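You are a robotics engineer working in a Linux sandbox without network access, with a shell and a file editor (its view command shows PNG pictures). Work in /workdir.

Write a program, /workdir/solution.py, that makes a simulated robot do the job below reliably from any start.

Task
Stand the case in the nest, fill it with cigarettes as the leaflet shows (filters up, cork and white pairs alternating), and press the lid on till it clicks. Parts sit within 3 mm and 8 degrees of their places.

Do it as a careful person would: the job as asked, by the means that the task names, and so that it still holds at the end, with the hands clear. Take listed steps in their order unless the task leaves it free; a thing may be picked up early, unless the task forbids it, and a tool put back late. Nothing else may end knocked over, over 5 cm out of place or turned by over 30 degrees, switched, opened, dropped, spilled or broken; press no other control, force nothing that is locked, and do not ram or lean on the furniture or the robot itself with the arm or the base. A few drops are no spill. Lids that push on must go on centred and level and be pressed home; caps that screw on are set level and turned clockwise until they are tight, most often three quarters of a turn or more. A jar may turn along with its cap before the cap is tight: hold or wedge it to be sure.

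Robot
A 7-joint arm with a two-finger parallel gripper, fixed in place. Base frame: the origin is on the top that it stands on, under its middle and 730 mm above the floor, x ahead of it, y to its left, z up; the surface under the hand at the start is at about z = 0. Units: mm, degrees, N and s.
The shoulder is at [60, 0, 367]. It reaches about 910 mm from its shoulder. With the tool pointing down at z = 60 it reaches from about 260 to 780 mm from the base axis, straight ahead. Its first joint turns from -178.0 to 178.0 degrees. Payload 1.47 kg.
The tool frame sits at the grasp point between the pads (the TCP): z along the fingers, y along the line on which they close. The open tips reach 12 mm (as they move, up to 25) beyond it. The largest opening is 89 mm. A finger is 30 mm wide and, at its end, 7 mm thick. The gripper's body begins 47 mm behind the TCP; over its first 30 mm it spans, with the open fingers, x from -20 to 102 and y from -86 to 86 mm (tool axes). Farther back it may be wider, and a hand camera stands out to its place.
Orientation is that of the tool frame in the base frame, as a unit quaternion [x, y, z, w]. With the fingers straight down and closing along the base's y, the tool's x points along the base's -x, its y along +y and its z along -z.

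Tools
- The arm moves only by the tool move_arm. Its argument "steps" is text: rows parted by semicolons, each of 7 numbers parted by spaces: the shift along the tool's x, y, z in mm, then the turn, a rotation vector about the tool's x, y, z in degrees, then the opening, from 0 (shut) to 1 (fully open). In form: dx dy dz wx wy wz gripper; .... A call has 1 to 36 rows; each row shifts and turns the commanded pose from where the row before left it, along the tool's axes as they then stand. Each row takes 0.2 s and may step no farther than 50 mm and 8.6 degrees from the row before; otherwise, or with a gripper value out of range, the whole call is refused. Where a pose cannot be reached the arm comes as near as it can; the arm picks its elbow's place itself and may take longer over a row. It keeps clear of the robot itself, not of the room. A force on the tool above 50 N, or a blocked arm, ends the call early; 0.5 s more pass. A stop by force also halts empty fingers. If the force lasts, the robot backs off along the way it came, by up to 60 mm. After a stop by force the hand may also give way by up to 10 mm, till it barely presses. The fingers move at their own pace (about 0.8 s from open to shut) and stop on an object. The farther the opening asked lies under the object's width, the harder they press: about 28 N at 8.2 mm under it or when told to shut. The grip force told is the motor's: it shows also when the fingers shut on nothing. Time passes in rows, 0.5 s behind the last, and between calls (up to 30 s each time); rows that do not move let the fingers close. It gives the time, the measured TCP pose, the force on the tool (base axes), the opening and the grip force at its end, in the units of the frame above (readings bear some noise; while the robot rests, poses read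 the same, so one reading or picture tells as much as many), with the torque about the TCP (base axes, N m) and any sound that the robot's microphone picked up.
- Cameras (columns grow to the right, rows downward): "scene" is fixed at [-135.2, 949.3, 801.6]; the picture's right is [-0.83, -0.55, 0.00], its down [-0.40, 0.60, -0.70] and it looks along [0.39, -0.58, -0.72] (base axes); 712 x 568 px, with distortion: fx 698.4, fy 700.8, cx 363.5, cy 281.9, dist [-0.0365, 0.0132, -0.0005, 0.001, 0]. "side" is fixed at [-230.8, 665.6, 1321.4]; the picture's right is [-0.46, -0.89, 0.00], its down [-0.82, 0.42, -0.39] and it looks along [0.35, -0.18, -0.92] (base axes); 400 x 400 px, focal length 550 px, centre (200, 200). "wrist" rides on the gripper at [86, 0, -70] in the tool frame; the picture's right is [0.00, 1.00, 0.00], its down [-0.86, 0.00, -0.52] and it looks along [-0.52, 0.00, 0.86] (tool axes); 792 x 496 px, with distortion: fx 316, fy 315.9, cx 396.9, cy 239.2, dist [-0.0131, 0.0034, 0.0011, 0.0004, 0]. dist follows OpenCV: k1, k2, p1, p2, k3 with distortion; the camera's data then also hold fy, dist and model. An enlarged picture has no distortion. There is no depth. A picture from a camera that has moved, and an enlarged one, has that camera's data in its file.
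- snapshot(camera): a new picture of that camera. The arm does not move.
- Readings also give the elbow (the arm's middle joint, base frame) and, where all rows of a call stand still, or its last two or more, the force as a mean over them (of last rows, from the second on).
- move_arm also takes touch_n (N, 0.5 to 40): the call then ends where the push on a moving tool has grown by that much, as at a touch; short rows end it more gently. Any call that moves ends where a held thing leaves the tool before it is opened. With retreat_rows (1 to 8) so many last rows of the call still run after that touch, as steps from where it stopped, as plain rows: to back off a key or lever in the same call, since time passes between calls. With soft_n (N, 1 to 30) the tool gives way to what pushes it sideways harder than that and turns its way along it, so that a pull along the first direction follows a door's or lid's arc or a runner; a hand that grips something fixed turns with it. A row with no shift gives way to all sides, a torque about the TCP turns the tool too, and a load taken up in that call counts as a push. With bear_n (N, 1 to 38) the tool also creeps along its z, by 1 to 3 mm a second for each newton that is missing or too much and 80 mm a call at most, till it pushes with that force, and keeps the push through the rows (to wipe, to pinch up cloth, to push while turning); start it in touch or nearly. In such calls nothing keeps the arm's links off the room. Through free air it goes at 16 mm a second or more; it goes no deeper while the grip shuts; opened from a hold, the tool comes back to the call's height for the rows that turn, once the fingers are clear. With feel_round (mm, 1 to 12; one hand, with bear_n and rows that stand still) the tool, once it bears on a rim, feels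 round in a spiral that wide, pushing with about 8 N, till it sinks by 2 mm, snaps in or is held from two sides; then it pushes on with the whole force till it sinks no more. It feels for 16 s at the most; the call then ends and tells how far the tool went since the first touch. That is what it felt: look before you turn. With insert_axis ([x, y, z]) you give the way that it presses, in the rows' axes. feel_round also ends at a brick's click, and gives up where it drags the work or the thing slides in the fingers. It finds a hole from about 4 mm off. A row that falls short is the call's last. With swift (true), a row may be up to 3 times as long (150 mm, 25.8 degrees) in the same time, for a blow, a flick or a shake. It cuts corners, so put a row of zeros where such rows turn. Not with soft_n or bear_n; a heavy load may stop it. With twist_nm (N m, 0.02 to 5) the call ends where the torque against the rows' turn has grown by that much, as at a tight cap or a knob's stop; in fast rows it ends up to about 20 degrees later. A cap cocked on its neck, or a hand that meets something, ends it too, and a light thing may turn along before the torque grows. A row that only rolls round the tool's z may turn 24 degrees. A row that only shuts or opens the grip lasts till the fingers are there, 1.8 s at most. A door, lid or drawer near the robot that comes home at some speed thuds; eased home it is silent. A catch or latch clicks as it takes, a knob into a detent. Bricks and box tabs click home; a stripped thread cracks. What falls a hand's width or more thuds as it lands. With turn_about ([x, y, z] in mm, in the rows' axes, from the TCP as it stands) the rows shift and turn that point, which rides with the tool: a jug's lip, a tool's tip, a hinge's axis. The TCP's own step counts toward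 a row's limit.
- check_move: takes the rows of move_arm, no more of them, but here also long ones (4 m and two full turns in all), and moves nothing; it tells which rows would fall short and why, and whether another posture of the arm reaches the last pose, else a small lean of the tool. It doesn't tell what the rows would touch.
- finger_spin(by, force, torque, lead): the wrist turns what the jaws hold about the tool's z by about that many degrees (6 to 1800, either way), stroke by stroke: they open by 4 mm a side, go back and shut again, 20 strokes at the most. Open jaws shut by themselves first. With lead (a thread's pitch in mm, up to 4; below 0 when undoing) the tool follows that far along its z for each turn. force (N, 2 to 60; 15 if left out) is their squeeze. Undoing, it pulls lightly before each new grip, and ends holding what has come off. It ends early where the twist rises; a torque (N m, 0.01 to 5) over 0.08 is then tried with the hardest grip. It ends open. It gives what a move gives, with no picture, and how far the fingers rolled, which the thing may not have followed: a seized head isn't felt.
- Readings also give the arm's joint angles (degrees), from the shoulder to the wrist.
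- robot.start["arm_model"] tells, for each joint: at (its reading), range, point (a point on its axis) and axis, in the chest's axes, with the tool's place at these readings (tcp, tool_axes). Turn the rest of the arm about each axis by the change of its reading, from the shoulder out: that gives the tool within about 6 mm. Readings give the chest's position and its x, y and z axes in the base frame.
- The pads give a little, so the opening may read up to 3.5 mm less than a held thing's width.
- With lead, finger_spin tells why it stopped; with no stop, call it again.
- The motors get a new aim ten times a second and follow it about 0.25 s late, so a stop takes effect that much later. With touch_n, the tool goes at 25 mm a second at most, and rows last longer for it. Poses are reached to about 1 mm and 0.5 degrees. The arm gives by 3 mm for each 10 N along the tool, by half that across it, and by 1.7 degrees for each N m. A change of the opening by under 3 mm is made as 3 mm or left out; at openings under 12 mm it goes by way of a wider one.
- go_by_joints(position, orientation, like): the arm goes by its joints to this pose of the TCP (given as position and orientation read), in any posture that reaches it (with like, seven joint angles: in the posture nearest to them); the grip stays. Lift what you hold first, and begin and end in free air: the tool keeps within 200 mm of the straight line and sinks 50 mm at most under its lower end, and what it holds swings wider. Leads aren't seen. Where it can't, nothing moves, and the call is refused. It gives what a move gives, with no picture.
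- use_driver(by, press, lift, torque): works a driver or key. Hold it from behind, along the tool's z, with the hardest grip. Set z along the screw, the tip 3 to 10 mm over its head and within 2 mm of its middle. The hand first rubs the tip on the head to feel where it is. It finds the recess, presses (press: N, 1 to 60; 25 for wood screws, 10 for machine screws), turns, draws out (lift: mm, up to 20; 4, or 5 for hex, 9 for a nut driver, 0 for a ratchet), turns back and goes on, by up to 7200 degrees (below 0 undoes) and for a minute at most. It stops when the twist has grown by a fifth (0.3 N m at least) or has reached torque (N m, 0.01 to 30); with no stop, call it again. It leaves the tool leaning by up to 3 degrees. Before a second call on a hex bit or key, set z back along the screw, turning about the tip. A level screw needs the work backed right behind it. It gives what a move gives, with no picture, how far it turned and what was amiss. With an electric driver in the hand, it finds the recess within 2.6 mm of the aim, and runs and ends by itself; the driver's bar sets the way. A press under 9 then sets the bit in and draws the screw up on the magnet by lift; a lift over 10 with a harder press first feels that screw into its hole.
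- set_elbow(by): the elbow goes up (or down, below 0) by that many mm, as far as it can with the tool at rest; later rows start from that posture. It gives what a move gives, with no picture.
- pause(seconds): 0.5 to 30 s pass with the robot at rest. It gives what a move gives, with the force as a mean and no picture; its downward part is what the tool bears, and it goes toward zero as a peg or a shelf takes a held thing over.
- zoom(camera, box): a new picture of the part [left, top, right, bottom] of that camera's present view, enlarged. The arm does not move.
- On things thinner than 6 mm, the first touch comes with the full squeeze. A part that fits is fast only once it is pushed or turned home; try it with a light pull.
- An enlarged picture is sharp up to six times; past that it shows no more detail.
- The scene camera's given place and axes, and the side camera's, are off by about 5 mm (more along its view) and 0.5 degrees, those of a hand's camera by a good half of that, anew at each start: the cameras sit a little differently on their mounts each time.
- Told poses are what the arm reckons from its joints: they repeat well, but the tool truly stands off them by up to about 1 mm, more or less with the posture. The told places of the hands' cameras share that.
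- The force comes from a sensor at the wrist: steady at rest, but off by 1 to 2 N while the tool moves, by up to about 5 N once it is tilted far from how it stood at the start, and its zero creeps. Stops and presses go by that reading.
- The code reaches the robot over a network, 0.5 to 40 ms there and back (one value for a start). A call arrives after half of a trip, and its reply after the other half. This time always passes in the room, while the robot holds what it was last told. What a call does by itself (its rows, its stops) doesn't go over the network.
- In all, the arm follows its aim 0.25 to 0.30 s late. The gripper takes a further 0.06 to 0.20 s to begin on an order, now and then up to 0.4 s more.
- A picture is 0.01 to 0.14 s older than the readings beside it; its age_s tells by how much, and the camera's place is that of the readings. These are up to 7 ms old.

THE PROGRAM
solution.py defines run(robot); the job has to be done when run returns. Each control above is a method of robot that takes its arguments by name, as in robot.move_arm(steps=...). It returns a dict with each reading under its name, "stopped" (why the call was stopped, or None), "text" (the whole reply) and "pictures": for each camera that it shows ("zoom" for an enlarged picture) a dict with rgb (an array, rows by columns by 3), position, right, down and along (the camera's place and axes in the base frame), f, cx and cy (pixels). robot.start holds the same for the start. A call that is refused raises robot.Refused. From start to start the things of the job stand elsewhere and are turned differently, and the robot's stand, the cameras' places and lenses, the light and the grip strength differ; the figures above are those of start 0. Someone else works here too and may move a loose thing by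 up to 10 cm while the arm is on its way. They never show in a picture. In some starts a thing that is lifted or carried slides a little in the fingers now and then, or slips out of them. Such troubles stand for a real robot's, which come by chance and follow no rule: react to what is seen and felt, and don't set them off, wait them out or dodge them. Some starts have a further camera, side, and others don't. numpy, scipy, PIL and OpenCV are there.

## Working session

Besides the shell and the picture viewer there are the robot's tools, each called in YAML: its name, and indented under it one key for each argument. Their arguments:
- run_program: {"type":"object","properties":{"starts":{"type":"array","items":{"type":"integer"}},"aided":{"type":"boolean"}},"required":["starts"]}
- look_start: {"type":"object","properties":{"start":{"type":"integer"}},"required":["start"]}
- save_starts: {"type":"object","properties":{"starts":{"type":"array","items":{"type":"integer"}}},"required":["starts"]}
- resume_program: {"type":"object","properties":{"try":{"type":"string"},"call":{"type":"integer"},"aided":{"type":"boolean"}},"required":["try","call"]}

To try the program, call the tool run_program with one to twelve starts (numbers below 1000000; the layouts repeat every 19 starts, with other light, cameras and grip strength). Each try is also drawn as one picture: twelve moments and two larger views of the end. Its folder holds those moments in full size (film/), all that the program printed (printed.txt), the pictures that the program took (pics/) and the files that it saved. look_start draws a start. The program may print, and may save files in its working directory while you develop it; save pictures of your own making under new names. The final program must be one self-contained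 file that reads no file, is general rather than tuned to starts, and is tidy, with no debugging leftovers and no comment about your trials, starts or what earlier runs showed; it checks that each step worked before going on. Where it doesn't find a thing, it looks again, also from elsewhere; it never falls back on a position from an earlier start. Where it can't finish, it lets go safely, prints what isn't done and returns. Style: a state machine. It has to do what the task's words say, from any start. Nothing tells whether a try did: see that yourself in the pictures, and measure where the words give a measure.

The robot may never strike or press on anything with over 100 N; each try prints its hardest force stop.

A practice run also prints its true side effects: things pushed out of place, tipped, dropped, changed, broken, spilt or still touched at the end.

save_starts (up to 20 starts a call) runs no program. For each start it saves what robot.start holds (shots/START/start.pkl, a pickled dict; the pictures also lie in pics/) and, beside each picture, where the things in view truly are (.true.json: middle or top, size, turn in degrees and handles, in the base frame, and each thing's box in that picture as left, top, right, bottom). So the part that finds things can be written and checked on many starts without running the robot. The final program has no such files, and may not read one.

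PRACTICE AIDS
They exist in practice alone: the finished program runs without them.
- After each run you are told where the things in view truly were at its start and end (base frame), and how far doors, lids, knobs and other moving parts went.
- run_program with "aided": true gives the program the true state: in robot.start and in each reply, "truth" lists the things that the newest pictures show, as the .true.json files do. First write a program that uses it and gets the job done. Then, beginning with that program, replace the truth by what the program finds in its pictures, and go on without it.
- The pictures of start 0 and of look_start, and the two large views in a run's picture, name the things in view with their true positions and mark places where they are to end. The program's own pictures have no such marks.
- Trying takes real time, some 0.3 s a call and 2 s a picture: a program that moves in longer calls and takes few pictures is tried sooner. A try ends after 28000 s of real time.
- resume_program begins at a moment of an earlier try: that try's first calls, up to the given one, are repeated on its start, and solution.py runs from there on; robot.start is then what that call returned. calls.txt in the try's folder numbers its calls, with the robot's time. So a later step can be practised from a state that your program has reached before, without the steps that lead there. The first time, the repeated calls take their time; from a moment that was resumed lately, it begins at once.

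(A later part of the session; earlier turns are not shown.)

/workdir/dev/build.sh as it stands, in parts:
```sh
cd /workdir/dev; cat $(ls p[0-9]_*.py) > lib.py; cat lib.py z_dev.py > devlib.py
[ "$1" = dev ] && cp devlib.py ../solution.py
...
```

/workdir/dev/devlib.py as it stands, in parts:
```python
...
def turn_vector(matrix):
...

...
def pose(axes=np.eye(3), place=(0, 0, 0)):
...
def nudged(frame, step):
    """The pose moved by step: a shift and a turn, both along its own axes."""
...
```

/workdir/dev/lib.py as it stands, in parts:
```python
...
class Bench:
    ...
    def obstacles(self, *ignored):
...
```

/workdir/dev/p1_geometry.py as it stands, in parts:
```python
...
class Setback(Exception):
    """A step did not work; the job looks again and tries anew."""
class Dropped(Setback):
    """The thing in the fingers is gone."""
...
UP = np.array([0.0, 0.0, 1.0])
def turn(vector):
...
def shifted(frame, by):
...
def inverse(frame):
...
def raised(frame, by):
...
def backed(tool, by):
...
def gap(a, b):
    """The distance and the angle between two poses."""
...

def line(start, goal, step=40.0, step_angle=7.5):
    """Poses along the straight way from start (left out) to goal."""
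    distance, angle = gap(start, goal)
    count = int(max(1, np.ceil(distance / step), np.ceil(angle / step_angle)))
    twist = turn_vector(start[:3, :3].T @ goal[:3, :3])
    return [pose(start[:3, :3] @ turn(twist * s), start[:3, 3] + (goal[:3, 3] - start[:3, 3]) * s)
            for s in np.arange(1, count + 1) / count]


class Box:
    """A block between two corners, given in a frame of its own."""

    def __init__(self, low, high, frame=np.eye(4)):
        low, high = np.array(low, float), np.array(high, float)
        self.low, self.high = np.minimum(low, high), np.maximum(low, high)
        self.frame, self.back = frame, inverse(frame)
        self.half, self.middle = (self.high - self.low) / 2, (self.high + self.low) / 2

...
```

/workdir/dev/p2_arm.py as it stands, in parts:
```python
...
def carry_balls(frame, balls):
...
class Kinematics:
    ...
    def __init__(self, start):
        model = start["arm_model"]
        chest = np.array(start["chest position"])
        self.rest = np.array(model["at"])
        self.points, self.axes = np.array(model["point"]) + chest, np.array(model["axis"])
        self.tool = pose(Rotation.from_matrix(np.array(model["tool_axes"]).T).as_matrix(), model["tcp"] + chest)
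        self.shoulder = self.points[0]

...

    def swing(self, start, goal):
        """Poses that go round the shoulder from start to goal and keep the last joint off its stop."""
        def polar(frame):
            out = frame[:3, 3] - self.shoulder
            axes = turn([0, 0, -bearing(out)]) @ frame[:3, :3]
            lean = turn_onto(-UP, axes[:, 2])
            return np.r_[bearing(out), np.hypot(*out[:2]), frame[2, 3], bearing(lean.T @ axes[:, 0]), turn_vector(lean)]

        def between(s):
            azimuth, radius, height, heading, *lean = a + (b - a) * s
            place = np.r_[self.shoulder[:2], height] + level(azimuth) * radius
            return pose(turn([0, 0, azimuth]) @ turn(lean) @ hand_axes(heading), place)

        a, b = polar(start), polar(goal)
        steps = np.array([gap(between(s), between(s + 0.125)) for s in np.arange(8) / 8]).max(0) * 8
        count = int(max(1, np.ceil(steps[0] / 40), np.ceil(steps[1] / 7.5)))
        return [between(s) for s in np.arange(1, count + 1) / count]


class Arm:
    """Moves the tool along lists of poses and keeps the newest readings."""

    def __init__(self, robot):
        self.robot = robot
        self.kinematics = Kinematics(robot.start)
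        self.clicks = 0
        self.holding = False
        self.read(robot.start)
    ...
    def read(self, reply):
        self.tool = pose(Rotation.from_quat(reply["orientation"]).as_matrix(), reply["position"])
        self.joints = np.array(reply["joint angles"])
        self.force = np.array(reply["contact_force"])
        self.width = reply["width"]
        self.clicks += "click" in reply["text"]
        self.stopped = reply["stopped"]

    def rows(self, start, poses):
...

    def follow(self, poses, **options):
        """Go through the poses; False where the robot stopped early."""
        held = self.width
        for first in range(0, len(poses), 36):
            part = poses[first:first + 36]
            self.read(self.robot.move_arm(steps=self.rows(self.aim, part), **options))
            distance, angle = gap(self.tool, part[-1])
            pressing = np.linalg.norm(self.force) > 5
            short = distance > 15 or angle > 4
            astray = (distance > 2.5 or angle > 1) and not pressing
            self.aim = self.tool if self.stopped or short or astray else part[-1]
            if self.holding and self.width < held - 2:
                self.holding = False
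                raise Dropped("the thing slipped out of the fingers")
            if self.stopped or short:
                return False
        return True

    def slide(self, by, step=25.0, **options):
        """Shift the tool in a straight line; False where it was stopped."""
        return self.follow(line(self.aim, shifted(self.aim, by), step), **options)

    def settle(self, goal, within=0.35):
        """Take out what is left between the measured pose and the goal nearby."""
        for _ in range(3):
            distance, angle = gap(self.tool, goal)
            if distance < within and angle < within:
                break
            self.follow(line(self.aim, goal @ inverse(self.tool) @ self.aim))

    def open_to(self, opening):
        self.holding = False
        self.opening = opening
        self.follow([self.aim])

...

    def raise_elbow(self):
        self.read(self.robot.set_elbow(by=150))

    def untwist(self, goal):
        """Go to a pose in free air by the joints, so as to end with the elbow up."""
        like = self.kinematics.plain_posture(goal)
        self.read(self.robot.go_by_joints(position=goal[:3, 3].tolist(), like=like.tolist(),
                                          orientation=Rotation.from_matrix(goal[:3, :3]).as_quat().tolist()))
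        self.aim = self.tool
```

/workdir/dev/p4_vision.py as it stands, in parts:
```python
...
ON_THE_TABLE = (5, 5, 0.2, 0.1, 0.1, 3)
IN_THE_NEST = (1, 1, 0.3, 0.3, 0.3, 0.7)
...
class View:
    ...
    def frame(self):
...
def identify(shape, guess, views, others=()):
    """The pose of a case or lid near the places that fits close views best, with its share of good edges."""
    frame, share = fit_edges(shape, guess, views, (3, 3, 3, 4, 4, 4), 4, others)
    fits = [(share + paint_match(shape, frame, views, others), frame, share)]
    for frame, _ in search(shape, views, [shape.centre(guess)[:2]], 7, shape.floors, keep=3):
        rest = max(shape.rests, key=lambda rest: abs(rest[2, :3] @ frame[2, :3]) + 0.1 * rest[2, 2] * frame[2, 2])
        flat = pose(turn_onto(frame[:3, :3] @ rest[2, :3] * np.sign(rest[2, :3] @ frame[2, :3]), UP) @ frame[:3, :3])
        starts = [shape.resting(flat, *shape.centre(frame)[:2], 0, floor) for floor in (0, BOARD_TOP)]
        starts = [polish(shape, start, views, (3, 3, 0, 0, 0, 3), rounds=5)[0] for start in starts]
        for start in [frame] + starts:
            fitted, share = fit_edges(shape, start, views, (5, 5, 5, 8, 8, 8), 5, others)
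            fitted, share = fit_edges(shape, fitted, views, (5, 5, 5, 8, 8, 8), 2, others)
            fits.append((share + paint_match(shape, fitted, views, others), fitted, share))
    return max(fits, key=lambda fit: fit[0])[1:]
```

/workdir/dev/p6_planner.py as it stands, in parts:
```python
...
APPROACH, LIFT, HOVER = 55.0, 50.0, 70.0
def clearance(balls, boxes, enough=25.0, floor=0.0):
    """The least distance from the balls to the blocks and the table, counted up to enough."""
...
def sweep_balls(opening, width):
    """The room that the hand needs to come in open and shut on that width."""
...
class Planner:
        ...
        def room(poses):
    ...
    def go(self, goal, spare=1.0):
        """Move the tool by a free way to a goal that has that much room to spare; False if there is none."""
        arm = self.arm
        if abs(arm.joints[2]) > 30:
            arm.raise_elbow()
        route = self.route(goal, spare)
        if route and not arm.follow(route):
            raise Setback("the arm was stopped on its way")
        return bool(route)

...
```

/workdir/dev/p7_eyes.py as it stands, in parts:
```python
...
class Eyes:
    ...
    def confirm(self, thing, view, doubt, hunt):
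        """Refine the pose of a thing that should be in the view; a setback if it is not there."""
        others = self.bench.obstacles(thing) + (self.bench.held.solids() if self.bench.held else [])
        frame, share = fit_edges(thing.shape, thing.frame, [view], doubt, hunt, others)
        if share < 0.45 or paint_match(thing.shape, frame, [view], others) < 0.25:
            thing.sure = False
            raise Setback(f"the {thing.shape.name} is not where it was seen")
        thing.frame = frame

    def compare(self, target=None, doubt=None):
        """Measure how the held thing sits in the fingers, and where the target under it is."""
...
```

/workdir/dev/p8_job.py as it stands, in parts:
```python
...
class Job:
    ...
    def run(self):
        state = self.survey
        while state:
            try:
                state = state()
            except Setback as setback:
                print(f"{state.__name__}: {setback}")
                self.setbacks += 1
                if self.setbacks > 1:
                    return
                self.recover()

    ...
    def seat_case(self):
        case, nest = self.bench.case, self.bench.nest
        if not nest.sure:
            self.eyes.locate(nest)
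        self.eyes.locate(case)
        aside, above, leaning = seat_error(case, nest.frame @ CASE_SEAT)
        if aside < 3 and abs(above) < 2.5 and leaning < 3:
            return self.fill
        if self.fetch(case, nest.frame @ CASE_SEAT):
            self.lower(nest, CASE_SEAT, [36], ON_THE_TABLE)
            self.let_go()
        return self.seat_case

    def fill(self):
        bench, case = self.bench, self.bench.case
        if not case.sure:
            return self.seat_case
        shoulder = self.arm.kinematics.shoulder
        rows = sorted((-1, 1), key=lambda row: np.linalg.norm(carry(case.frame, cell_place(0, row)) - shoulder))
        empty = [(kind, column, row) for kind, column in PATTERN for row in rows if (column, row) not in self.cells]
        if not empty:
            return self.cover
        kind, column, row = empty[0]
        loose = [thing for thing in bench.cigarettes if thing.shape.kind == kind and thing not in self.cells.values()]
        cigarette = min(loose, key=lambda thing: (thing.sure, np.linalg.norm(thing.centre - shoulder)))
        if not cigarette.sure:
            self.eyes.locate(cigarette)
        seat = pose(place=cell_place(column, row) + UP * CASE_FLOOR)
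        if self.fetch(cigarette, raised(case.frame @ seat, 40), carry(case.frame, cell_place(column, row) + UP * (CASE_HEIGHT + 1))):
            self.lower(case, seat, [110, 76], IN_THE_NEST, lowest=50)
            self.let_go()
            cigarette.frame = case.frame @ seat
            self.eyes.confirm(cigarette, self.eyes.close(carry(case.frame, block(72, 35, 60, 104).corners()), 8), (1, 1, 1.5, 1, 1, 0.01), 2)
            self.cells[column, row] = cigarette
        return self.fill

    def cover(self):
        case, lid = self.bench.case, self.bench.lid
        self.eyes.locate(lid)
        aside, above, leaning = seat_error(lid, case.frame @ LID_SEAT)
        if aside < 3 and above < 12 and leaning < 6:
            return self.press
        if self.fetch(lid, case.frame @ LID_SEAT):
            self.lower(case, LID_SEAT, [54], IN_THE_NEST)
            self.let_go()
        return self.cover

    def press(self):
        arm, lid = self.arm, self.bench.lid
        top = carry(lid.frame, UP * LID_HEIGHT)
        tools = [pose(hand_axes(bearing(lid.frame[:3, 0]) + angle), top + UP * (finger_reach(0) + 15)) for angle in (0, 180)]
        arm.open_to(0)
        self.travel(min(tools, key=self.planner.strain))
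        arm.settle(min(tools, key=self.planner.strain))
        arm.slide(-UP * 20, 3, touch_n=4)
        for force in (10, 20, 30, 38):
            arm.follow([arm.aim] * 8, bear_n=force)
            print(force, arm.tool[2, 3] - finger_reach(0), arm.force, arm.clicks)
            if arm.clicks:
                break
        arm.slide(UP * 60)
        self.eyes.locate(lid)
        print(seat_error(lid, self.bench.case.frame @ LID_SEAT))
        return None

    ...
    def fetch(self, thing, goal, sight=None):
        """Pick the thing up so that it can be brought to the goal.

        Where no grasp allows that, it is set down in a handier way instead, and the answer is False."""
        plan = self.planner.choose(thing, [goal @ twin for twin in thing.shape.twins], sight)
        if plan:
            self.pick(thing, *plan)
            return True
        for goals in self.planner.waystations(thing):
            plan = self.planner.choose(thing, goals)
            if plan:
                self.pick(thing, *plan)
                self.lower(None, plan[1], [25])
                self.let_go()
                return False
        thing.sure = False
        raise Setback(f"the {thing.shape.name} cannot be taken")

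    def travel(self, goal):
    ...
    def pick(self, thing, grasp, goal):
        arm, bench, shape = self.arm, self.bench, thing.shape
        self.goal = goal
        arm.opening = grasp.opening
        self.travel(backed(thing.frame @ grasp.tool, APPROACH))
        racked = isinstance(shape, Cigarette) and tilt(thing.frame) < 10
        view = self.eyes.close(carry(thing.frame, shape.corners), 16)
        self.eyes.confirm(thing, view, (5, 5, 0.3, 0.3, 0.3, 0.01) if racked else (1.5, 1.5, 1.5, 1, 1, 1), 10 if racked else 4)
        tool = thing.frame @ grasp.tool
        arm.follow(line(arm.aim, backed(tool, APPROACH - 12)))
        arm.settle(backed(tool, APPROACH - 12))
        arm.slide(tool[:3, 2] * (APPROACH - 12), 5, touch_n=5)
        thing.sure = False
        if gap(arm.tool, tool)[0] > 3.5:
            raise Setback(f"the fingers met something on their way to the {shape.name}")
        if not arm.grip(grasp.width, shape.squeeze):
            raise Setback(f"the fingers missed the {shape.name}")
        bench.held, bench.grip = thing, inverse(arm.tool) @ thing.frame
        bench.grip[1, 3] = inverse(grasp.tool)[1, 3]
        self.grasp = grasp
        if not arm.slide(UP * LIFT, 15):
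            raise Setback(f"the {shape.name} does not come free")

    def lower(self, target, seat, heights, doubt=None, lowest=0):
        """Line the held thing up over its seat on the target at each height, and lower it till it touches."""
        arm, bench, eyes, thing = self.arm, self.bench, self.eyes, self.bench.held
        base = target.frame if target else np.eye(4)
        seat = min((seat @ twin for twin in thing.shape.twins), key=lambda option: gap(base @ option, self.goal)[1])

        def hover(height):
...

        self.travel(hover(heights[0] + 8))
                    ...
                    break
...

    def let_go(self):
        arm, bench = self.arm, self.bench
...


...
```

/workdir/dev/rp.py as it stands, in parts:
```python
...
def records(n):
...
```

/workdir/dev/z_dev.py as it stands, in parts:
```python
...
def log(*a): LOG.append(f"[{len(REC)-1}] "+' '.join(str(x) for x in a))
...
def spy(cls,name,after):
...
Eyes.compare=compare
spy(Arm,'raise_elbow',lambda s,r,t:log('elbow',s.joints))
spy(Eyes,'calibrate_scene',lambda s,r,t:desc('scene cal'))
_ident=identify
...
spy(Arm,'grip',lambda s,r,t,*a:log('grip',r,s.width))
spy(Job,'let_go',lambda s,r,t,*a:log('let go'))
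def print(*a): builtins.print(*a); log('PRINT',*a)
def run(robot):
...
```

```bash
cd /workdir/runs; cat $(ls -d 0* | tail -1)/log.txt | cut -c1-200 | grep -v "confirm case\|let go\|grip True" | head -120
```

```text
[17] elbow [ 74.3 -34.7 -21.8 147.1 -13.4  66.2 -27.8]
[22] elbow [ 99.3  26.4 -32.4 120.3  22.3  38.9 -15.7]
[25] elbow [ 94.9  29.5 -26.7 113.7  19.5  41.3  98.6]
[30] scene cal nest [263.6 479.7  17.8] tilt 0.0 moved [ 0. -0. -0.] 0.0deg q0.90 m0.95 err [-0.4 -0.3 -0.2] tilt 0
[30]   cam [ 3.3 -0.6  1.3] [-1. -3. -1.]
[31] elbow [ 23.6  28.4  32.2 129.1  18.8  21.5 -92.9]
[34] elbow [ 33.7 -27.   17.2 167.6  12.7  39.  -61.9]
[36] identify case [234.3 214.5  45.2] tilt 5.8 moved [ 0.4 -0.1 -3.5] 179.8deg q0.74 m0.80 err [-2.7 -1.5 -1.8] tilt 0
[36] choose case 2 w35 lean 13/15 head 143/27 to [263.6 479.7  13.8] 0.2s
[37] elbow [ 46.  -26.3   8.8 167.6   6.4  38.6  47.9]
[48] confirm nest [263.4 479.4  17.8] tilt 0.0 moved [-0.2 -0.3 -0. ] 0.0deg q0.95 m0.98 err [-0.6 -0.6 -0.2] tilt 0
[49]   held(2) case [261.4 480.1  95.7] tilt 2.8 moved [-1.8 -1.1  2.5] 3.0deg q0.83 m0.66 err [-0.6  0.1  1.7] tilt 2
[53] confirm nest [263.4 479.4  17.8] tilt 0.0 moved [ 0.  0. -0.] 0.0deg q0.80 m0.99 err [-0.6 -0.6 -0.2] tilt 0
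[54]   held(2) case [263.7 480.   86.3] tilt 0.4 moved [0.4 0.4 0.3] 0.2deg q0.79 m0.71 err [-0.3  0.   1.3] tilt 1
[58]   REPLY move_arm stopped in row 10: the force on the tool changed by as much as was ask [270.3, 483.6, 72.3] | [] [0.2, 0.0, 0.9] 34.1
[64] identify case [263.7 479.   50.6] tilt 0.6 moved [ 0.9 -0.6 -0.5] 179.8deg q0.79 m0.83 err [-0.3 -0.   0.6] tilt 0
[64] choose cork cigarette 24 w8 lean 0/1 head 76/72 to [244.5 461.7  58.4] 0.0s
[66] confirm cork cigarette [224.4 619.3  61. ] tilt 0.1 moved [ 2.2 -1.7  0. ] 0.1deg q1.00 m0.66 err [-0.6 -0.7  0. ] tilt 0
[76]   held(2) cork cigarette [244.  462.1 187.2] tilt 0.4 moved [-0.1  1.2  1.2] 0.3deg q0.93 m0.93 err [0.  0.1 2.2] tilt 1
[81]   held(2) cork cigarette [244.1 461.4 177.8] tilt 0.9 moved [0.2 0.3 0.3] 0.1deg q0.95 m0.97 err [0.1 0.4 1.8] tilt 1
[87]   held(2) cork cigarette [244.  461.1 143. ] tilt 0.4 moved [-0.  -0.7 -0.4] 0.1deg q0.94 m0.94 err [0.  0.1 1. ] tilt 1
[91]   REPLY move_arm stopped in row 20: the force on the tool changed by as much as was ask [242.2, 461.5, 124.8] | [] [0.3, 0.1, 0.4] 7.7
[94] confirm cork cigarette [244.  461.4  68.7] tilt 0.2 moved [ 0.2 -0.4  0.3] 0.4deg q0.95 m0.48 err [0.  0.4 0.7] tilt 0
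[94] choose cork cigarette 24 w8 lean 0/0 head 76/72 to [238.4 473.   58.3] 0.0s
[96] confirm cork cigarette [304.7 619.3  61. ] tilt 0.1 moved [ 2.6 -2.6 -0. ] 0.1deg q1.00 m0.72 err [-0.3 -0.7 -0. ] tilt 0
[106]   held(2) cork cigarette [238.6 474.7 187.9] tilt 0.5 moved [0.4 1.3 1.6] 0.4deg q0.91 m0.90 err [0.6 0.7 1.9] tilt 1
[111]   held(2) cork cigarette [237.3 473.  177.8] tilt 0.2 moved [-0.3 -0.7 -0.4] 0.3deg q0.88 m0.92 err [0.3 0.  1.8] tilt 1
[117]   held(2) cork cigarette [238.8 473.1 144.3] tilt 0.5 moved [-0.3  0.  -0.3] 0.3deg q0.89 m0.88 err [-0.2  0.1  1.3] tilt 1
[124] confirm cork cigarette [238.1 472.6  68.3] tilt 0.1 moved [-0.1 -0.2 -0.1] 0.3deg q0.98 m0.42 err [-0.9 -0.4  0.3] tilt 0
[124] choose cork cigarette 24 w8 lean 10/10 head 76/72 to [266.5 473.3  58.5] 0.0s
[126] confirm cork cigarette [224.6 674.4  61. ] tilt 0.1 moved [ 3.1 -1.5 -0. ] 0.1deg q1.00 m0.45 err [-0.4 -0.6 -0. ] tilt 0
[136]   held(2) cork cigarette [265.5 474.  187.2] tilt 0.6 moved [0.  0.8 1.1] 0.3deg q0.87 m0.94 err [-0.5 -0.   1.2] tilt 1
[142]   held(2) cork cigarette [265.4 473.3 144.1] tilt 0.9 moved [-0.2 -0.5 -0.3] 0.3deg q0.98 m0.92 err [0.4 0.3 1.1] tilt 1
[149] confirm cork cigarette [266.3 473.3  68.1] tilt 0.2 moved [ 0.   0.4 -0.4] 0.6deg q0.90 m0.23 err [-0.7 -0.7  0.1] tilt 0
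[149] PRINT fill: the cork cigarette is not where it was seen
[155] identify cork cigarette [266.2 473.5  68.3] tilt 0.4 moved [-0.1  0.6 -0.1] 0.7deg q1.00 m0.52 err [-0.8 -0.5  0.3] tilt 0
[155] choose cork cigarette 24 w8 lean 0/0 head 27/72 to [266.4 473.2  58.4] 0.2s
[157] confirm cork cigarette [266.1 473.2  68.4] tilt 0.3 moved [-0.1 -0.3  0. ] 0.0deg q1.00 m0.35 err [-0.9 -0.8  0.4] tilt 0
[167]   held(2) cork cigarette [265.9 474.1 187.3] tilt 0.8 moved [0.  1.6 1.6] 0.3deg q0.89 m1.00 err [-0.1  0.1  1.3] tilt 1
[172]   held(2) cork cigarette [265.1 473.5 177.5] tilt 0.9 moved [ 0.1 -0.3 -0.4] 0.0deg q0.89 m0.98 err [0.1 0.5 1.5] tilt 1
[178]   held(2) cork cigarette [265.3 472.4 142.6] tilt 0.7 moved [-0.  -0.  -0.1] 0.3deg q0.90 m0.94 err [0.3 0.4 0.6] tilt 1
[184] confirm cork cigarette [266.  473.6  68. ] tilt 0.2 moved [-0.3  0.4 -0.3] 0.2deg q0.83 m0.31 err [-0.   1.6  0. ] tilt 0
[184] choose cork cigarette 24 w8 lean 10/10 head 76/72 to [260.4 484.8  58.4] 0.1s
[186] confirm cork cigarette [304.8 674.3  61. ] tilt 0.1 moved [ 3.2 -2.6 -0. ] 0.1deg q1.00 m0.45 err [-0.2 -0.7 -0. ] tilt 0
[196]   held(2) cork cigarette [259.5 483.1 185.6] tilt 0.9 moved [0.1 0.4 1.6] 0.1deg q0.90 m0.98 err [-0.5  0.1  1.6] tilt 1
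[201]   held(2) cork cigarette [260.2 484.5 178.6] tilt 0.5 moved [0.4 0.4 0.5] 0.5deg q0.90 m0.98 err [0.2 0.5 2.6] tilt 1
[204]   held(2) cork cigarette [260.2 484.6 144.9] tilt 0.4 moved [ 0.1 -0.2 -0. ] 0.1deg q0.91 m0.95 err [0.2 0.6 2.9] tilt 1
[211] confirm cork cigarette [260.7 484.3  68.2] tilt 0.3 moved [ 0.2  0.2 -0.3] 0.6deg q0.93 m0.19 err [-0.3 -0.7  0.2] tilt 0
[211] PRINT fill: the cork cigarette is not where it was seen
```

```bash
cd /workdir/runs; ls -l --time-style=full-iso 013_start0/pics | awk '{print $7,$9}' | grep png | sed -n '1,12p'; ls -ld --time-style=full-iso 009* 010* 011* 012* 013* | awk '{print $7,$9}' | cut -c1-8,19-; head -c 600 013_start0/calls.txt; cd ../dev; python - <<'E'
from rp import *
R=records('013')
for i,(n,k,r) in enumerate(R):
    if n=='set_elbow':
        p=next(x[2] for x in R[i-1::-1] if 'elbow' in x[2]); print(i,p['elbow'],p['joint angles'],'->',r['elbow'],r['joint angles'],r['text'][:r['text'].find('clock')],r['clock']-p['clock'])
for i in range(94,125):
    n,k,r=R[i]; print(i,n,k.get('steps','').count(';')+1,r.get('clock'),r.get('position'))
E
```

```text
00:00:00.000000000 000_scene.png
00:00:00.000000000 000_side.png
00:00:00.000000000 000_wrist.png
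00:00:00.000000000 004_wrist.png
00:00:00.000000000 006_wrist.png
00:00:00.000000000 008_wrist.png
00:00:00.000000000 009_scene.png
00:00:00.000000000 012_wrist.png
00:00:00.000000000 014_wrist.png
00:00:00.000000000 017_wrist.png
00:00:00.000000000 019_wrist.png
00:00:00.000000000 023_zoom.png
17:22:23 009_start0
17:22:25 009_start1
17:22:26 009_start2
17:21:49 009_start3
17:21:55 009_start4
17:22:23 009_start5
17:22:41 009_start7
17:21:58 009_start8
17:21:46 009_start9
17:24:42 010_start10
17:24:42 010_start11
17:24:09 010_start12
17:24:12 010_start13
17:24:40 010_start14
17:24:05 010_start15
17:24:13 010_start16
17:24:46 010_start17
17:24:21 010_start18
17:51:24 011_start0
17:59:43 012_start0
18:11:32 013_start0
1 0.8 s move_arm
2 6.0 s move_arm
3 6.0 s snapshot
4 8.0 s move_arm
5 8.0 s snapshot
6 10.0 s move_arm
7 10.0 s snapshot
8 10.0 s snapshot
9 20.3 s move_arm
10 20.3 s snapshot
11 23.7 s move_arm
12 23.7 s snapshot
13 27.0 s move_arm
14 27.0 s snapshot
15 30.2 s move_arm
16 30.2 s snapshot
17 50.4 s set_elbow
18 53.5 s move_arm
19 53.5 s zoom
20 57.0 s move_arm
21 57.0 s zoom
22 58.0 s set_elbow
23 62.9 s move_arm
24 62.9 s zoom
25 63.9 s set_elbow
26 67.1 s move_arm
27 67.1 s zoom
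28 71.1 s move_arm
29 71.1 s zoom
30 71.8 s zoom
31 73.2 s set_elbow
32 75.1 s move_arm
33 75.1 s zoom
34 76.2 s s17 [108.9, -163.9, 611.0] [95.7, -42.5, -39.0, 146.2, -26.7, 71.2, -15.5] -> [45.0, -127.0, 636.0] [74.3, -34.7, -21.8, 147.1, -13.4, 66.2, -27.8]  20.2
22 [42.0, 179.0, 604.1] [106.4, 28.9, -40.0, 119.9, 28.5, 40.6, -19.8] -> [59.9, 172.0, 610.1] [99.3, 26.4, -32.4, 120.3, 22.3, 38.9, -15.7]  1.0
25 [51.0, 193.0, 594.1] [101.4, 31.6, -33.9, 113.1, 25.4, 42.9, 94.7] -> [67.9, 186.0, 599.0] [94.9, 29.5, -26.7, 113.7, 19.5, 41.3, 98.6]  1.0
31 [248.0, 66.9, 587.9] [8.9, 34.3, 44.9, 129.7, -4.9, 20.3, -75.8] -> [212.0, 97.0, 604.1] [23.6, 28.4, 32.2, 129.1, 18.8, 21.5, -92.9]  2.1000000000000085
34 [-46.0, -16.0, 645.0] [22.8, -29.4, 30.1, 167.3, 22.6, 40.5, -68.9] -> [-22.0, -36.0, 651.1] [33.7, -27.0, 17.2, 167.6, 12.7, 39.0, -61.9]  1.1000000000000085
37 [-64.1, -8.1, 638.1] [19.6, -31.7, 39.6, 166.4, 29.5, 43.0, 31.3] -> [-4.1, -54.0, 652.9] [46.0, -26.3, 8.8, 167.6, 6.4, 38.6, 47.9]  4.200000000000003
94 zoom 1 None None
95 move_arm 5 150.9 [302.4, 622.8, 172.2]
96 zoom 1 None None
97 move_arm 1 151.7 [305.0, 620.3, 160.8]
98 move_arm 1 152.5 [304.7, 618.6, 160.7]
99 move_arm 1 153.2 [305.6, 619.1, 160.6]
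100 move_arm 1 154.0 [304.8, 620.1, 161.7]
101 move_arm 9 156.3 [304.1, 619.6, 117.5]
102 move_arm 1 157.7 [304.2, 619.6, 118.2]
103 move_arm 4 159.0 [304.3, 620.2, 167.6]
104 move_arm 6 161.0 [237.8, 473.5, 243.5]
105 zoom 1 None None
106 zoom 1 None None
107 move_arm 1 162.2 [237.7, 471.4, 233.9]
108 move_arm 1 162.9 [237.1, 472.1, 233.8]
109 move_arm 1 163.7 [236.7, 471.8, 233.8]
110 zoom 1 None None
111 zoom 1 None None
112 move_arm 1 165.0 [237.0, 470.7, 234.6]
113 move_arm 1 165.8 [238.0, 471.8, 234.5]
114 move_arm 1 166.5 [237.5, 472.4, 234.1]
115 move_arm 7 168.5 [238.5, 471.8, 200.6]
116 zoom 1 None None
117 zoom 1 None None
118 move_arm 1 169.8 [237.7, 473.0, 200.7]
119 move_arm 1 170.5 [237.5, 471.1, 200.3]
120 move_arm 1 171.3 [236.8, 472.0, 200.4]
121 move_arm 13 174.4 [237.5, 472.3, 148.4]
122 move_arm 1 175.6 [237.5, 472.2, 148.6]
123 move_arm 3 176.7 [236.7, 472.1, 203.6]
124 zoom 1 None None
```

```bash
cd /workdir/dev; cat > /tmp/a.py <<'E'
import sys; sys.path.insert(0,'/workdir/dev')
from rp import *
import devlib as D
from devlib import *
np.set_printoptions(precision=2,suppress=True,linewidth=200)
R=records('013'); T=lambda r:pose(Rotation.from_quat(r['orientation']).as_matrix(),r['position'])
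aim=T(R[0][2]); last=aim
for i,(n,k,r) in enumerate(R):
    if n in('go_by_joints',): aim=T(r)
    if n=='move_arm':
        a0=aim
        for row in k['steps'].split(';'): aim=nudged(aim,np.array(row.split(),float)[:6])
        t=T(r)
        if r['stopped']: aim=t
        if 94<i<150: print(i,k['steps'].count(';')+1,'cmd',aim[:3,3]-a0[:3,3],turn_vector(aim[:3,:3]@a0[:3,:3].T),' err',t[:3,3]-aim[:3,3],turn_vector(t[:3,:3]@aim[:3,:3].T),r['stopped'] and 'STOP')
E
python /tmp/a.py
```

```text
95 5 cmd [ 61.13 160.17  -6.92] [0.23 1.2  2.93]  err [ 0.21  0.87 -0.67] [-0.07  0.09  0.09] None
97 1 cmd [  2.69  -2.6  -12.  ] [0.01 0.08 0.  ]  err [ 0.12  0.97 -0.07] [-0.01 -0.08  0.09] None
98 1 cmd [-0.12 -0.97  0.07] [ 0.01  0.08 -0.09]  err [-0.06  0.24 -0.24] [-0.01 -0.16  0.18] None
99 1 cmd [0.18 0.73 0.17] [ 0.01  0.08 -0.09]  err [ 0.66  0.01 -0.51] [-0.28  0.28  0.27] None
100 1 cmd [-0.72  0.23  0.27] [ 0.27 -0.44 -0.09]  err [0.58 0.78 0.32] [-0.29  0.2  -0.12] None
101 9 cmd [ -0.06   0.01 -43.  ] [0. 0. 0.]  err [-0.06  0.28 -0.88] [-0.29  0.2  -0.12] None
102 1 cmd [0. 0. 0.] [0. 0. 0.]  err [ 0.04  0.28 -0.18] [-0.29  0.2  -0.12] None
103 4 cmd [-0.  0. 50.] [0. 0. 0.]  err [ 0.14  0.88 -0.78] [-0.27  0.37 -0.12] None
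104 6 cmd [ -66.57 -146.11   75.15] [-0.31 -0.25 -3.42]  err [ 0.21  0.29 -0.03] [-0.01  0.14  0.03] None
107 1 cmd [-0.77 -2.05 -9.6 ] [ 0.51 -0.28 -0.25]  err [ 0.87  0.23 -0.02] [-0.25  0.05 -0.05] None
108 1 cmd [-0.66  0.05  0.  ] [0.24 0.09 0.07]  err [ 0.94  0.88 -0.12] [-0.12  0.23 -0.21] None
109 1 cmd [-0.06 -0.65  0.1 ] [-0.13 -0.18  0.16]  err [ 0.6   1.23 -0.22] [0.17 0.38 0.11] None
112 1 cmd [ 0.66 -0.07  0.52] [ 0.   -0.14 -0.31]  err [0.24 0.2  0.06] [-0.45  0.21 -0.06] None
113 1 cmd [ 0.37  1.03 -0.28] [0.62 0.17 0.17]  err [0.87 0.27 0.24] [-0.09  0.04  0.35] None
114 1 cmd [-0.63 -0.07 -0.18] [-0.36  0.17 -0.41]  err [1.   0.94 0.02] [0.   0.25 0.18] None
115 7 cmd [  0.87   0.27 -33.76] [-0.09  0.04  0.35]  err [1.13 0.07 0.28] [ 0.09  0.21 -0.07] None
118 1 cmd [-0.83  0.02  0.04] [-0.33 -0.18  0.08]  err [1.16 1.25 0.34] [ 0.05  0.12 -0.15] None
119 1 cmd [-0.03 -1.18 -0.05] [0.05 0.09 0.08]  err [ 0.98  0.52 -0.01] [-0.    0.03  0.25] None
120 1 cmd [0.17 0.73 0.35] [ 0.05  0.09 -0.4 ]  err [ 0.11  0.69 -0.26] [-0.14 -0.13  0.17] None
121 13 cmd [ -0.   -0.  -51.5] [0. 0. 0.]  err [ 0.81  0.99 -0.76] [-0.21 -0.03  0.17] None
122 1 cmd [0. 0. 0.] [0. 0. 0.]  err [ 0.81  0.89 -0.56] [-0.21 -0.03  0.17] None
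123 3 cmd [-0.6 -0.3 55. ] [0. 0. 0.]  err [ 0.61  1.09 -0.55] [-0.14 -0.13  0.17] None
125 5 cmd [-17.99 191.51 -32.49] [ 9.06 -2.25  4.18]  err [ 0.5   1.38 -1.16] [-0.15  0.28  0.14] None
127 1 cmd [  3.77   0.48 -11.82] [0.   0.09 0.  ]  err [1.02 1.9  0.06] [-0.07  0.26  0.15] None
128 1 cmd [-1.03 -1.9  -0.06] [ 0.06 -0.26 -0.15]  err [ 1.45  1.3  -1.18] [-0.13  0.53  0.3 ] None
129 1 cmd [-0.43  0.6   1.23] [ 0.06 -0.26 -0.15]  err [ 0.28  1.11 -1.11] [0.01 0.4  0.01] None
130 1 cmd [ 1.18  0.2  -0.05] [-0.14  0.13  0.29]  err [ 1.4   0.71 -0.96] [0.22 0.3  0.13] None
131 9 cmd [  1.78   7.24 -42.35] [0. 0. 0.]  err [ 1.42  1.17 -0.41] [0.29 0.19 0.29] None
132 1 cmd [0. 0. 0.] [0. 0. 0.]  err [ 1.42  1.17 -0.41] [0.29 0.19 0.29] None
133 4 cmd [ 0. -0. 50.] [0. 0. 0.]  err [ 1.62  1.07 -1.81] [-0.36  0.28  0.21] None
134 7 cmd [  38.55 -201.6    75.77] [ 0.84 -0.39 -3.43]  err [ 1.77  1.48 -1.08] [-0.05  0.19 -0.  ] None
137 1 cmd [ 0.61 -0.47 -8.79] [-0.34 -0.09  0.16]  err [ 2.05  1.25 -0.69] [ 0.29  0.27 -0.07] None
138 1 cmd [-0.33  0.17 -0.39] [-0.33 -0.08  0.07]  err [ 2.48  1.28 -1.  ] [ 0.09  0.1  -0.12] None
139 1 cmd [-0.43 -0.03  0.31] [0.19 0.17 0.05]  err [ 1.21  1.81 -0.52] [-0.1  -0.07 -0.16] None
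140 7 cmd [ -0.04  -0.14 -34.27] [ 0.45 -0.18 -0.33]  err [ 1.95  1.85 -0.75] [-0.05  0.2   0.19] None
143 1 cmd [1.01 0.01 0.37] [-0.48  0.17  0.01]  err [ 1.84  1.44 -1.12] [0.23 0.31 0.12] None
144 1 cmd [0.11 0.41 0.37] [-0.28 -0.12  0.06]  err [ 1.92  1.33 -0.59] [0.05 0.09 0.02] None
145 1 cmd [-0.09  0.12 -0.54] [0.18 0.22 0.11]  err [ 1.81  1.31 -0.15] [-0.11  0.03 -0.08] None
146 13 cmd [  0.25   0.31 -49.5 ] [0. 0. 0.]  err [ 1.26  0.8  -1.95] [-0.11  0.03 -0.08] None
147 1 cmd [0. 0. 0.] [0. 0. 0.]  err [ 1.06  1.   -1.65] [ 0.04 -0.01  0.08] None
148 3 cmd [-3.78 -9.67 54.01] [0. 0. 0.]  err [ 2.24  0.17 -1.56] [ 0.05  0.01 -0.08] None
```

```bash
cd /workdir/dev; cat > ed.py <<'E'
def sub(f,a,b):
    s=open(f).read(); assert a in s,(f,a); open(f,'w').write(s.replace(a,b))
def cut(f,a,b,new):
    s=open(f).read(); i=s.index(a); j=s.index(b,i) if b else len(s); open(f,'w').write(s[:i]+new+s[j:])
E
python - <<'E'
from ed import *
cut('p2_arm.py',"    def follow(self","    def open_to",'''    def follow(self, poses, **options):
        """Go through the poses; False where the robot stopped early.

        The rows count from the commanded pose, which is not told. aim estimates it: a reading in free air
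        scatters round it, and after a stop it lies where the tool got."""
        held = self.width
        for first in range(0, len(poses), 36):
            part = poses[first:first + 36]
            self.read(self.robot.move_arm(steps=self.rows(self.aim, part), **options))
            distance, angle = gap(self.tool, part[-1])
            stopped = self.stopped or distance > 15 or angle > 4
            if stopped or (np.linalg.norm(self.force) < 5 and (distance > 2.5 or angle > 1)):
                self.aim = self.tool
            else:
                self.aim = between(part[-1], self.tool, 0.3 * (np.linalg.norm(self.force) < 5))
            if self.holding and self.width < held - 2:
                self.holding = False
                raise Dropped("the thing slipped out of the fingers")
            if stopped:
                return False
        return True

    def move(self, goal, step=25.0, **options):
        """Take the tool straight to the goal; False where it was stopped."""
        return self.follow(line(self.aim, goal, step), **options)

    def slide(self, by, step=25.0, **options):
        return self.move(shifted(self.aim, by), step, **options)

''')
cut('p2_arm.py',"    def raise_elbow","    def untwist","")
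cut('p1_geometry.py',"def line(start","class Box",'''def between(start, goal, share):
    twist = turn_vector(start[:3, :3].T @ goal[:3, :3])
    return pose(start[:3, :3] @ turn(twist * share), start[:3, 3] + (goal[:3, 3] - start[:3, 3]) * share)


def line(start, goal, step=40.0, step_angle=7.5):
    """Poses along the straight way from start (left out) to goal."""
    distance, angle = gap(start, goal)
    count = int(max(1, np.ceil(distance / step), np.ceil(angle / step_angle)))
    return [between(start, goal, share) for share in np.arange(1, count + 1) / count]


''')
s=open('p2_arm.py').read(); i=s.index('    def swing'); j=s.index('class Arm'); s=s[:i]+s[i:j].replace('between(','part_way(')+s[j:]; open('p2_arm.py','w').write(s)
sub('p6_planner.py','''        arm = self.arm
        if abs(arm.joints[2]) > 30:
            arm.raise_elbow()
''','''        arm = self.arm
''')
sub('p7_eyes.py',"[view], others) < 0.25","[view], others) < 0")
sub('p4_vision.py',"fits = [(share + paint_match","fits = [(2 * share + paint_match")
sub('p4_vision.py',"fits.append((share + paint_match","fits.append((2 * share + paint_match")
sub('p8_job.py','''        arm.follow(line(arm.aim, backed(tool, APPROACH - 12)))
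        arm.settle(backed(tool, APPROACH - 12))
        arm.slide(tool[:3, 2] * (APPROACH - 12), 5, touch_n=5)
''','''        arm.follow(line(arm.aim, backed(tool, APPROACH - 12), 5) + line(backed(tool, APPROACH - 12), tool, 5), touch_n=5)
''')
sub('p8_job.py',"        arm.settle(min(tools, key=self.planner.strain))\n","")
cut('p8_job.py',"    def lower(self","    def let_go",'''    def lower(self, target, seat, heights, doubt=None, enough=3):
        """Line the held thing up over its seat on the target at each height, and lower it till it touches.

        It has to get within enough of the seat, and goes as much farther as the fingers have room."""
        arm, bench, thing = self.arm, self.bench, self.bench.held
        base = target.frame if target else np.eye(4)
        seat = min((seat @ twin for twin in thing.shape.twins), key=lambda option: gap(base @ option, self.goal)[1])

        def over(height):
            return raised((target.frame if target else base) @ seat, height) @ inverse(bench.grip)

        self.travel(over(heights[0]))
        for height in heights + heights[-1:] * 3:
            if not arm.move(over(height), 5, touch_n=3):
                continue
            expected = over(height)
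            self.eyes.compare(target, doubt)
            if gap(expected, over(height))[0] > 3 or height != heights[-1]:
                arm.move(over(height), 5)
                continue
            boxes, balls = bench.obstacles(), sweep_balls(self.grasp.opening, self.grasp.width)
            end = next((end for end in range(-1, enough, 2) if clearance(carry_balls(over(end), balls), boxes) > 4), -1 if enough < 20 else enough - 4)
            arm.follow([over(height)] + line(over(height), over(end), 5), touch_n=4)
            thing.frame = arm.tool @ bench.grip
            if arm.tool[2, 3] - over(0)[2, 3] < enough:
                return
            arm.slide(UP * (over(height)[2, 3] - arm.tool[2, 3]), 10)
        raise Setback(f"the {thing.shape.name} does not go in")

''')
sub('p8_job.py',"[110, 76], IN_THE_NEST, lowest=50)","[114, 76], IN_THE_NEST, 54)")
sub('p8_job.py',"[36], ON_THE_TABLE)","[36], ON_THE_TABLE, 10)")
sub('p8_job.py',"[54], IN_THE_NEST)","[54], IN_THE_NEST, 11)")
sub('p8_job.py',"self.lower(None, plan[1], [25])","self.lower(None, plan[1], [25], enough=4)")
sub('p8_job.py',"self.setbacks > 1","self.setbacks > 2")
sub('z_dev.py',"spy(Arm,'raise_elbow',lambda s,r,t:log('elbow',s.joints))\n","")
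sub('z_dev.py',"spy(Job,'let_go',lambda s,r,t,*a:log('let go'))","spy(Job,'let_go',lambda s,r,t,*a:log('let go'))\nspy(Job,'lower',lambda s,r,t,*a,**k:log('lowered',s.bench.held.shape.name,s.bench.held.frame[:3,3],s.arm.force))")
E
sh build.sh dev
```

```text
(no output)
```

run_program:
  starts: [0,1,2,3,4,5,6,7,8,9]
  aided: true

```text
start 0: the simulator could not run this start; take another

start 1: the simulator could not run this start; take another

start 2: the simulator could not run this start; take another

start 3: the program ran to its end; ended at 8 s after 7 calls; force stops 0; side effects: none; picture: runs/014_start3/film.png
truly, at the start (base frame, mm): packing nest middle [225.0, 371.0, 18.0], turned 95.0 degrees; cigarette case middle [308.0, 724.0, 47.0], turned 3.0 degrees; cork-tipped cigarette middle [325.0, 120.0, 61.0], turned -90.0 degrees; cork-tipped cigarette middle [325.0, 175.0, 61.0], turned -90.0 degrees; cork-tipped cigarette middle [325.0, 230.0, 61.0], turned -90.0 degrees; cork-tipped cigarette middle [245.0, 120.0, 61.0], turned -90.0 degrees; cork-tipped cigarette middle [245.0, 175.0, 61.0], turned -90.0 degrees; cork-tipped cigarette middle [245.0, 230.0, 61.0], turned -90.0 degrees; white-tipped cigarette middle [249.0, 576.0, 61.0], turned -88.0 degrees; white-tipped cigarette middle [247.0, 626.0, 61.0], turned -88.0 degrees; white-tipped cigarette middle [245.0, 676.0, 61.0], turned -88.0 degrees; white-tipped cigarette middle [243.0, 726.0, 61.0], turned -88.0 degrees; case lid middle [382.0, 612.0, 25.0], turned 79.0 degrees; case leaflet middle [4.0, 440.0, 133.0], turned 95.0 degrees; cork tip stand middle [285.0, 175.0, 23.0], turned 90.0 degrees; white tip stand middle [286.0, 653.0, 23.0], turned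 92.0 degrees
truly, at the end (base frame, mm): packing nest middle [225.0, 371.0, 18.0], turned 95.0 degrees; cigarette case middle [308.0, 724.0, 47.0], turned 3.0 degrees; cork-tipped cigarette middle [325.0, 120.0, 61.0], turned -90.0 degrees; cork-tipped cigarette middle [325.0, 175.0, 61.0], turned -90.0 degrees; cork-tipped cigarette middle [325.0, 230.0, 61.0], turned -90.0 degrees; cork-tipped cigarette middle [245.0, 120.0, 61.0], turned -90.0 degrees; cork-tipped cigarette middle [245.0, 175.0, 61.0], turned -90.0 degrees; cork-tipped cigarette middle [245.0, 230.0, 61.0], turned -90.0 degrees; white-tipped cigarette middle [249.0, 576.0, 61.0], turned -88.0 degrees; white-tipped cigarette middle [247.0, 626.0, 61.0], turned -88.0 degrees; white-tipped cigarette middle [245.0, 676.0, 61.0], turned -88.0 degrees; white-tipped cigarette middle [243.0, 726.0, 61.0], turned -88.0 degrees; case lid middle [382.0, 612.0, 25.0], turned 79.0 degrees; case leaflet middle [4.0, 440.0, 133.0], turned 95.0 degrees
~~~~~~~~~~~~~^^^^^^^^^^^^^^^^^^^^^^^^^^^^^^^^^^^^^^^^^^^^^^^^^^^
                                      orientation=Rotation.from_matrix(goal[:3, :3]).as_quat().tolist()))
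                                      ^^^^^^^^^^^^^^^^^^^^^^^^^^^^^^^^^^^^^^^^^^^^^^^^^^^^^^^^^^^^^^^^^^
  File "solution.py", line 1591, in f
    r=getattr(s.r,n)(**k); REC.append((n,k,r))
           ~~~~~~~~~~~~^^
Refused: it found no way there; nothing moved

calls 7 cpu 0

start 4: the simulator could not run this start; take another

start 5: the simulator could not run this start; take another

start 6: the simulator could not run this start; take another

start 7: the simulator could not run this start; take another

start 8: the simulator could not run this start; take another

start 9: the simulator could not run this start; take another
```

```bash
cd /workdir; ls; ls runs | tail -30; wc -l dev/p*_*.py; free -m; df -h /workdir | tail -1
```

```text
dev
pics
runs
shots
solution.py
start0
009_start1
009_start2
009_start3
009_start4
009_start5
009_start7
009_start8
009_start9
010_start10
010_start11
010_start12
010_start13
010_start14
010_start15
010_start16
010_start17
010_start18
011_start0
012_start0
013_start0
014_start0
014_start1
014_start2
014_start3
014_start4
014_start5
014_start6
014_start7
014_start8
014_start9
  173 dev/p1_geometry.py
  186 dev/p2_arm.py
  232 dev/p3_shapes.py
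  330 dev/p4_vision.py
  111 dev/p5_bench.py
  171 dev/p6_planner.py
  145 dev/p7_eyes.py
  231 dev/p8_job.py
 1579 total
               total        used        free      shared  buff/cache   available
Mem:            3984         333        3693          13         163        3651
Swap:              0           0           0
/dev/vda        252G  2.2G   79G   3% /
```

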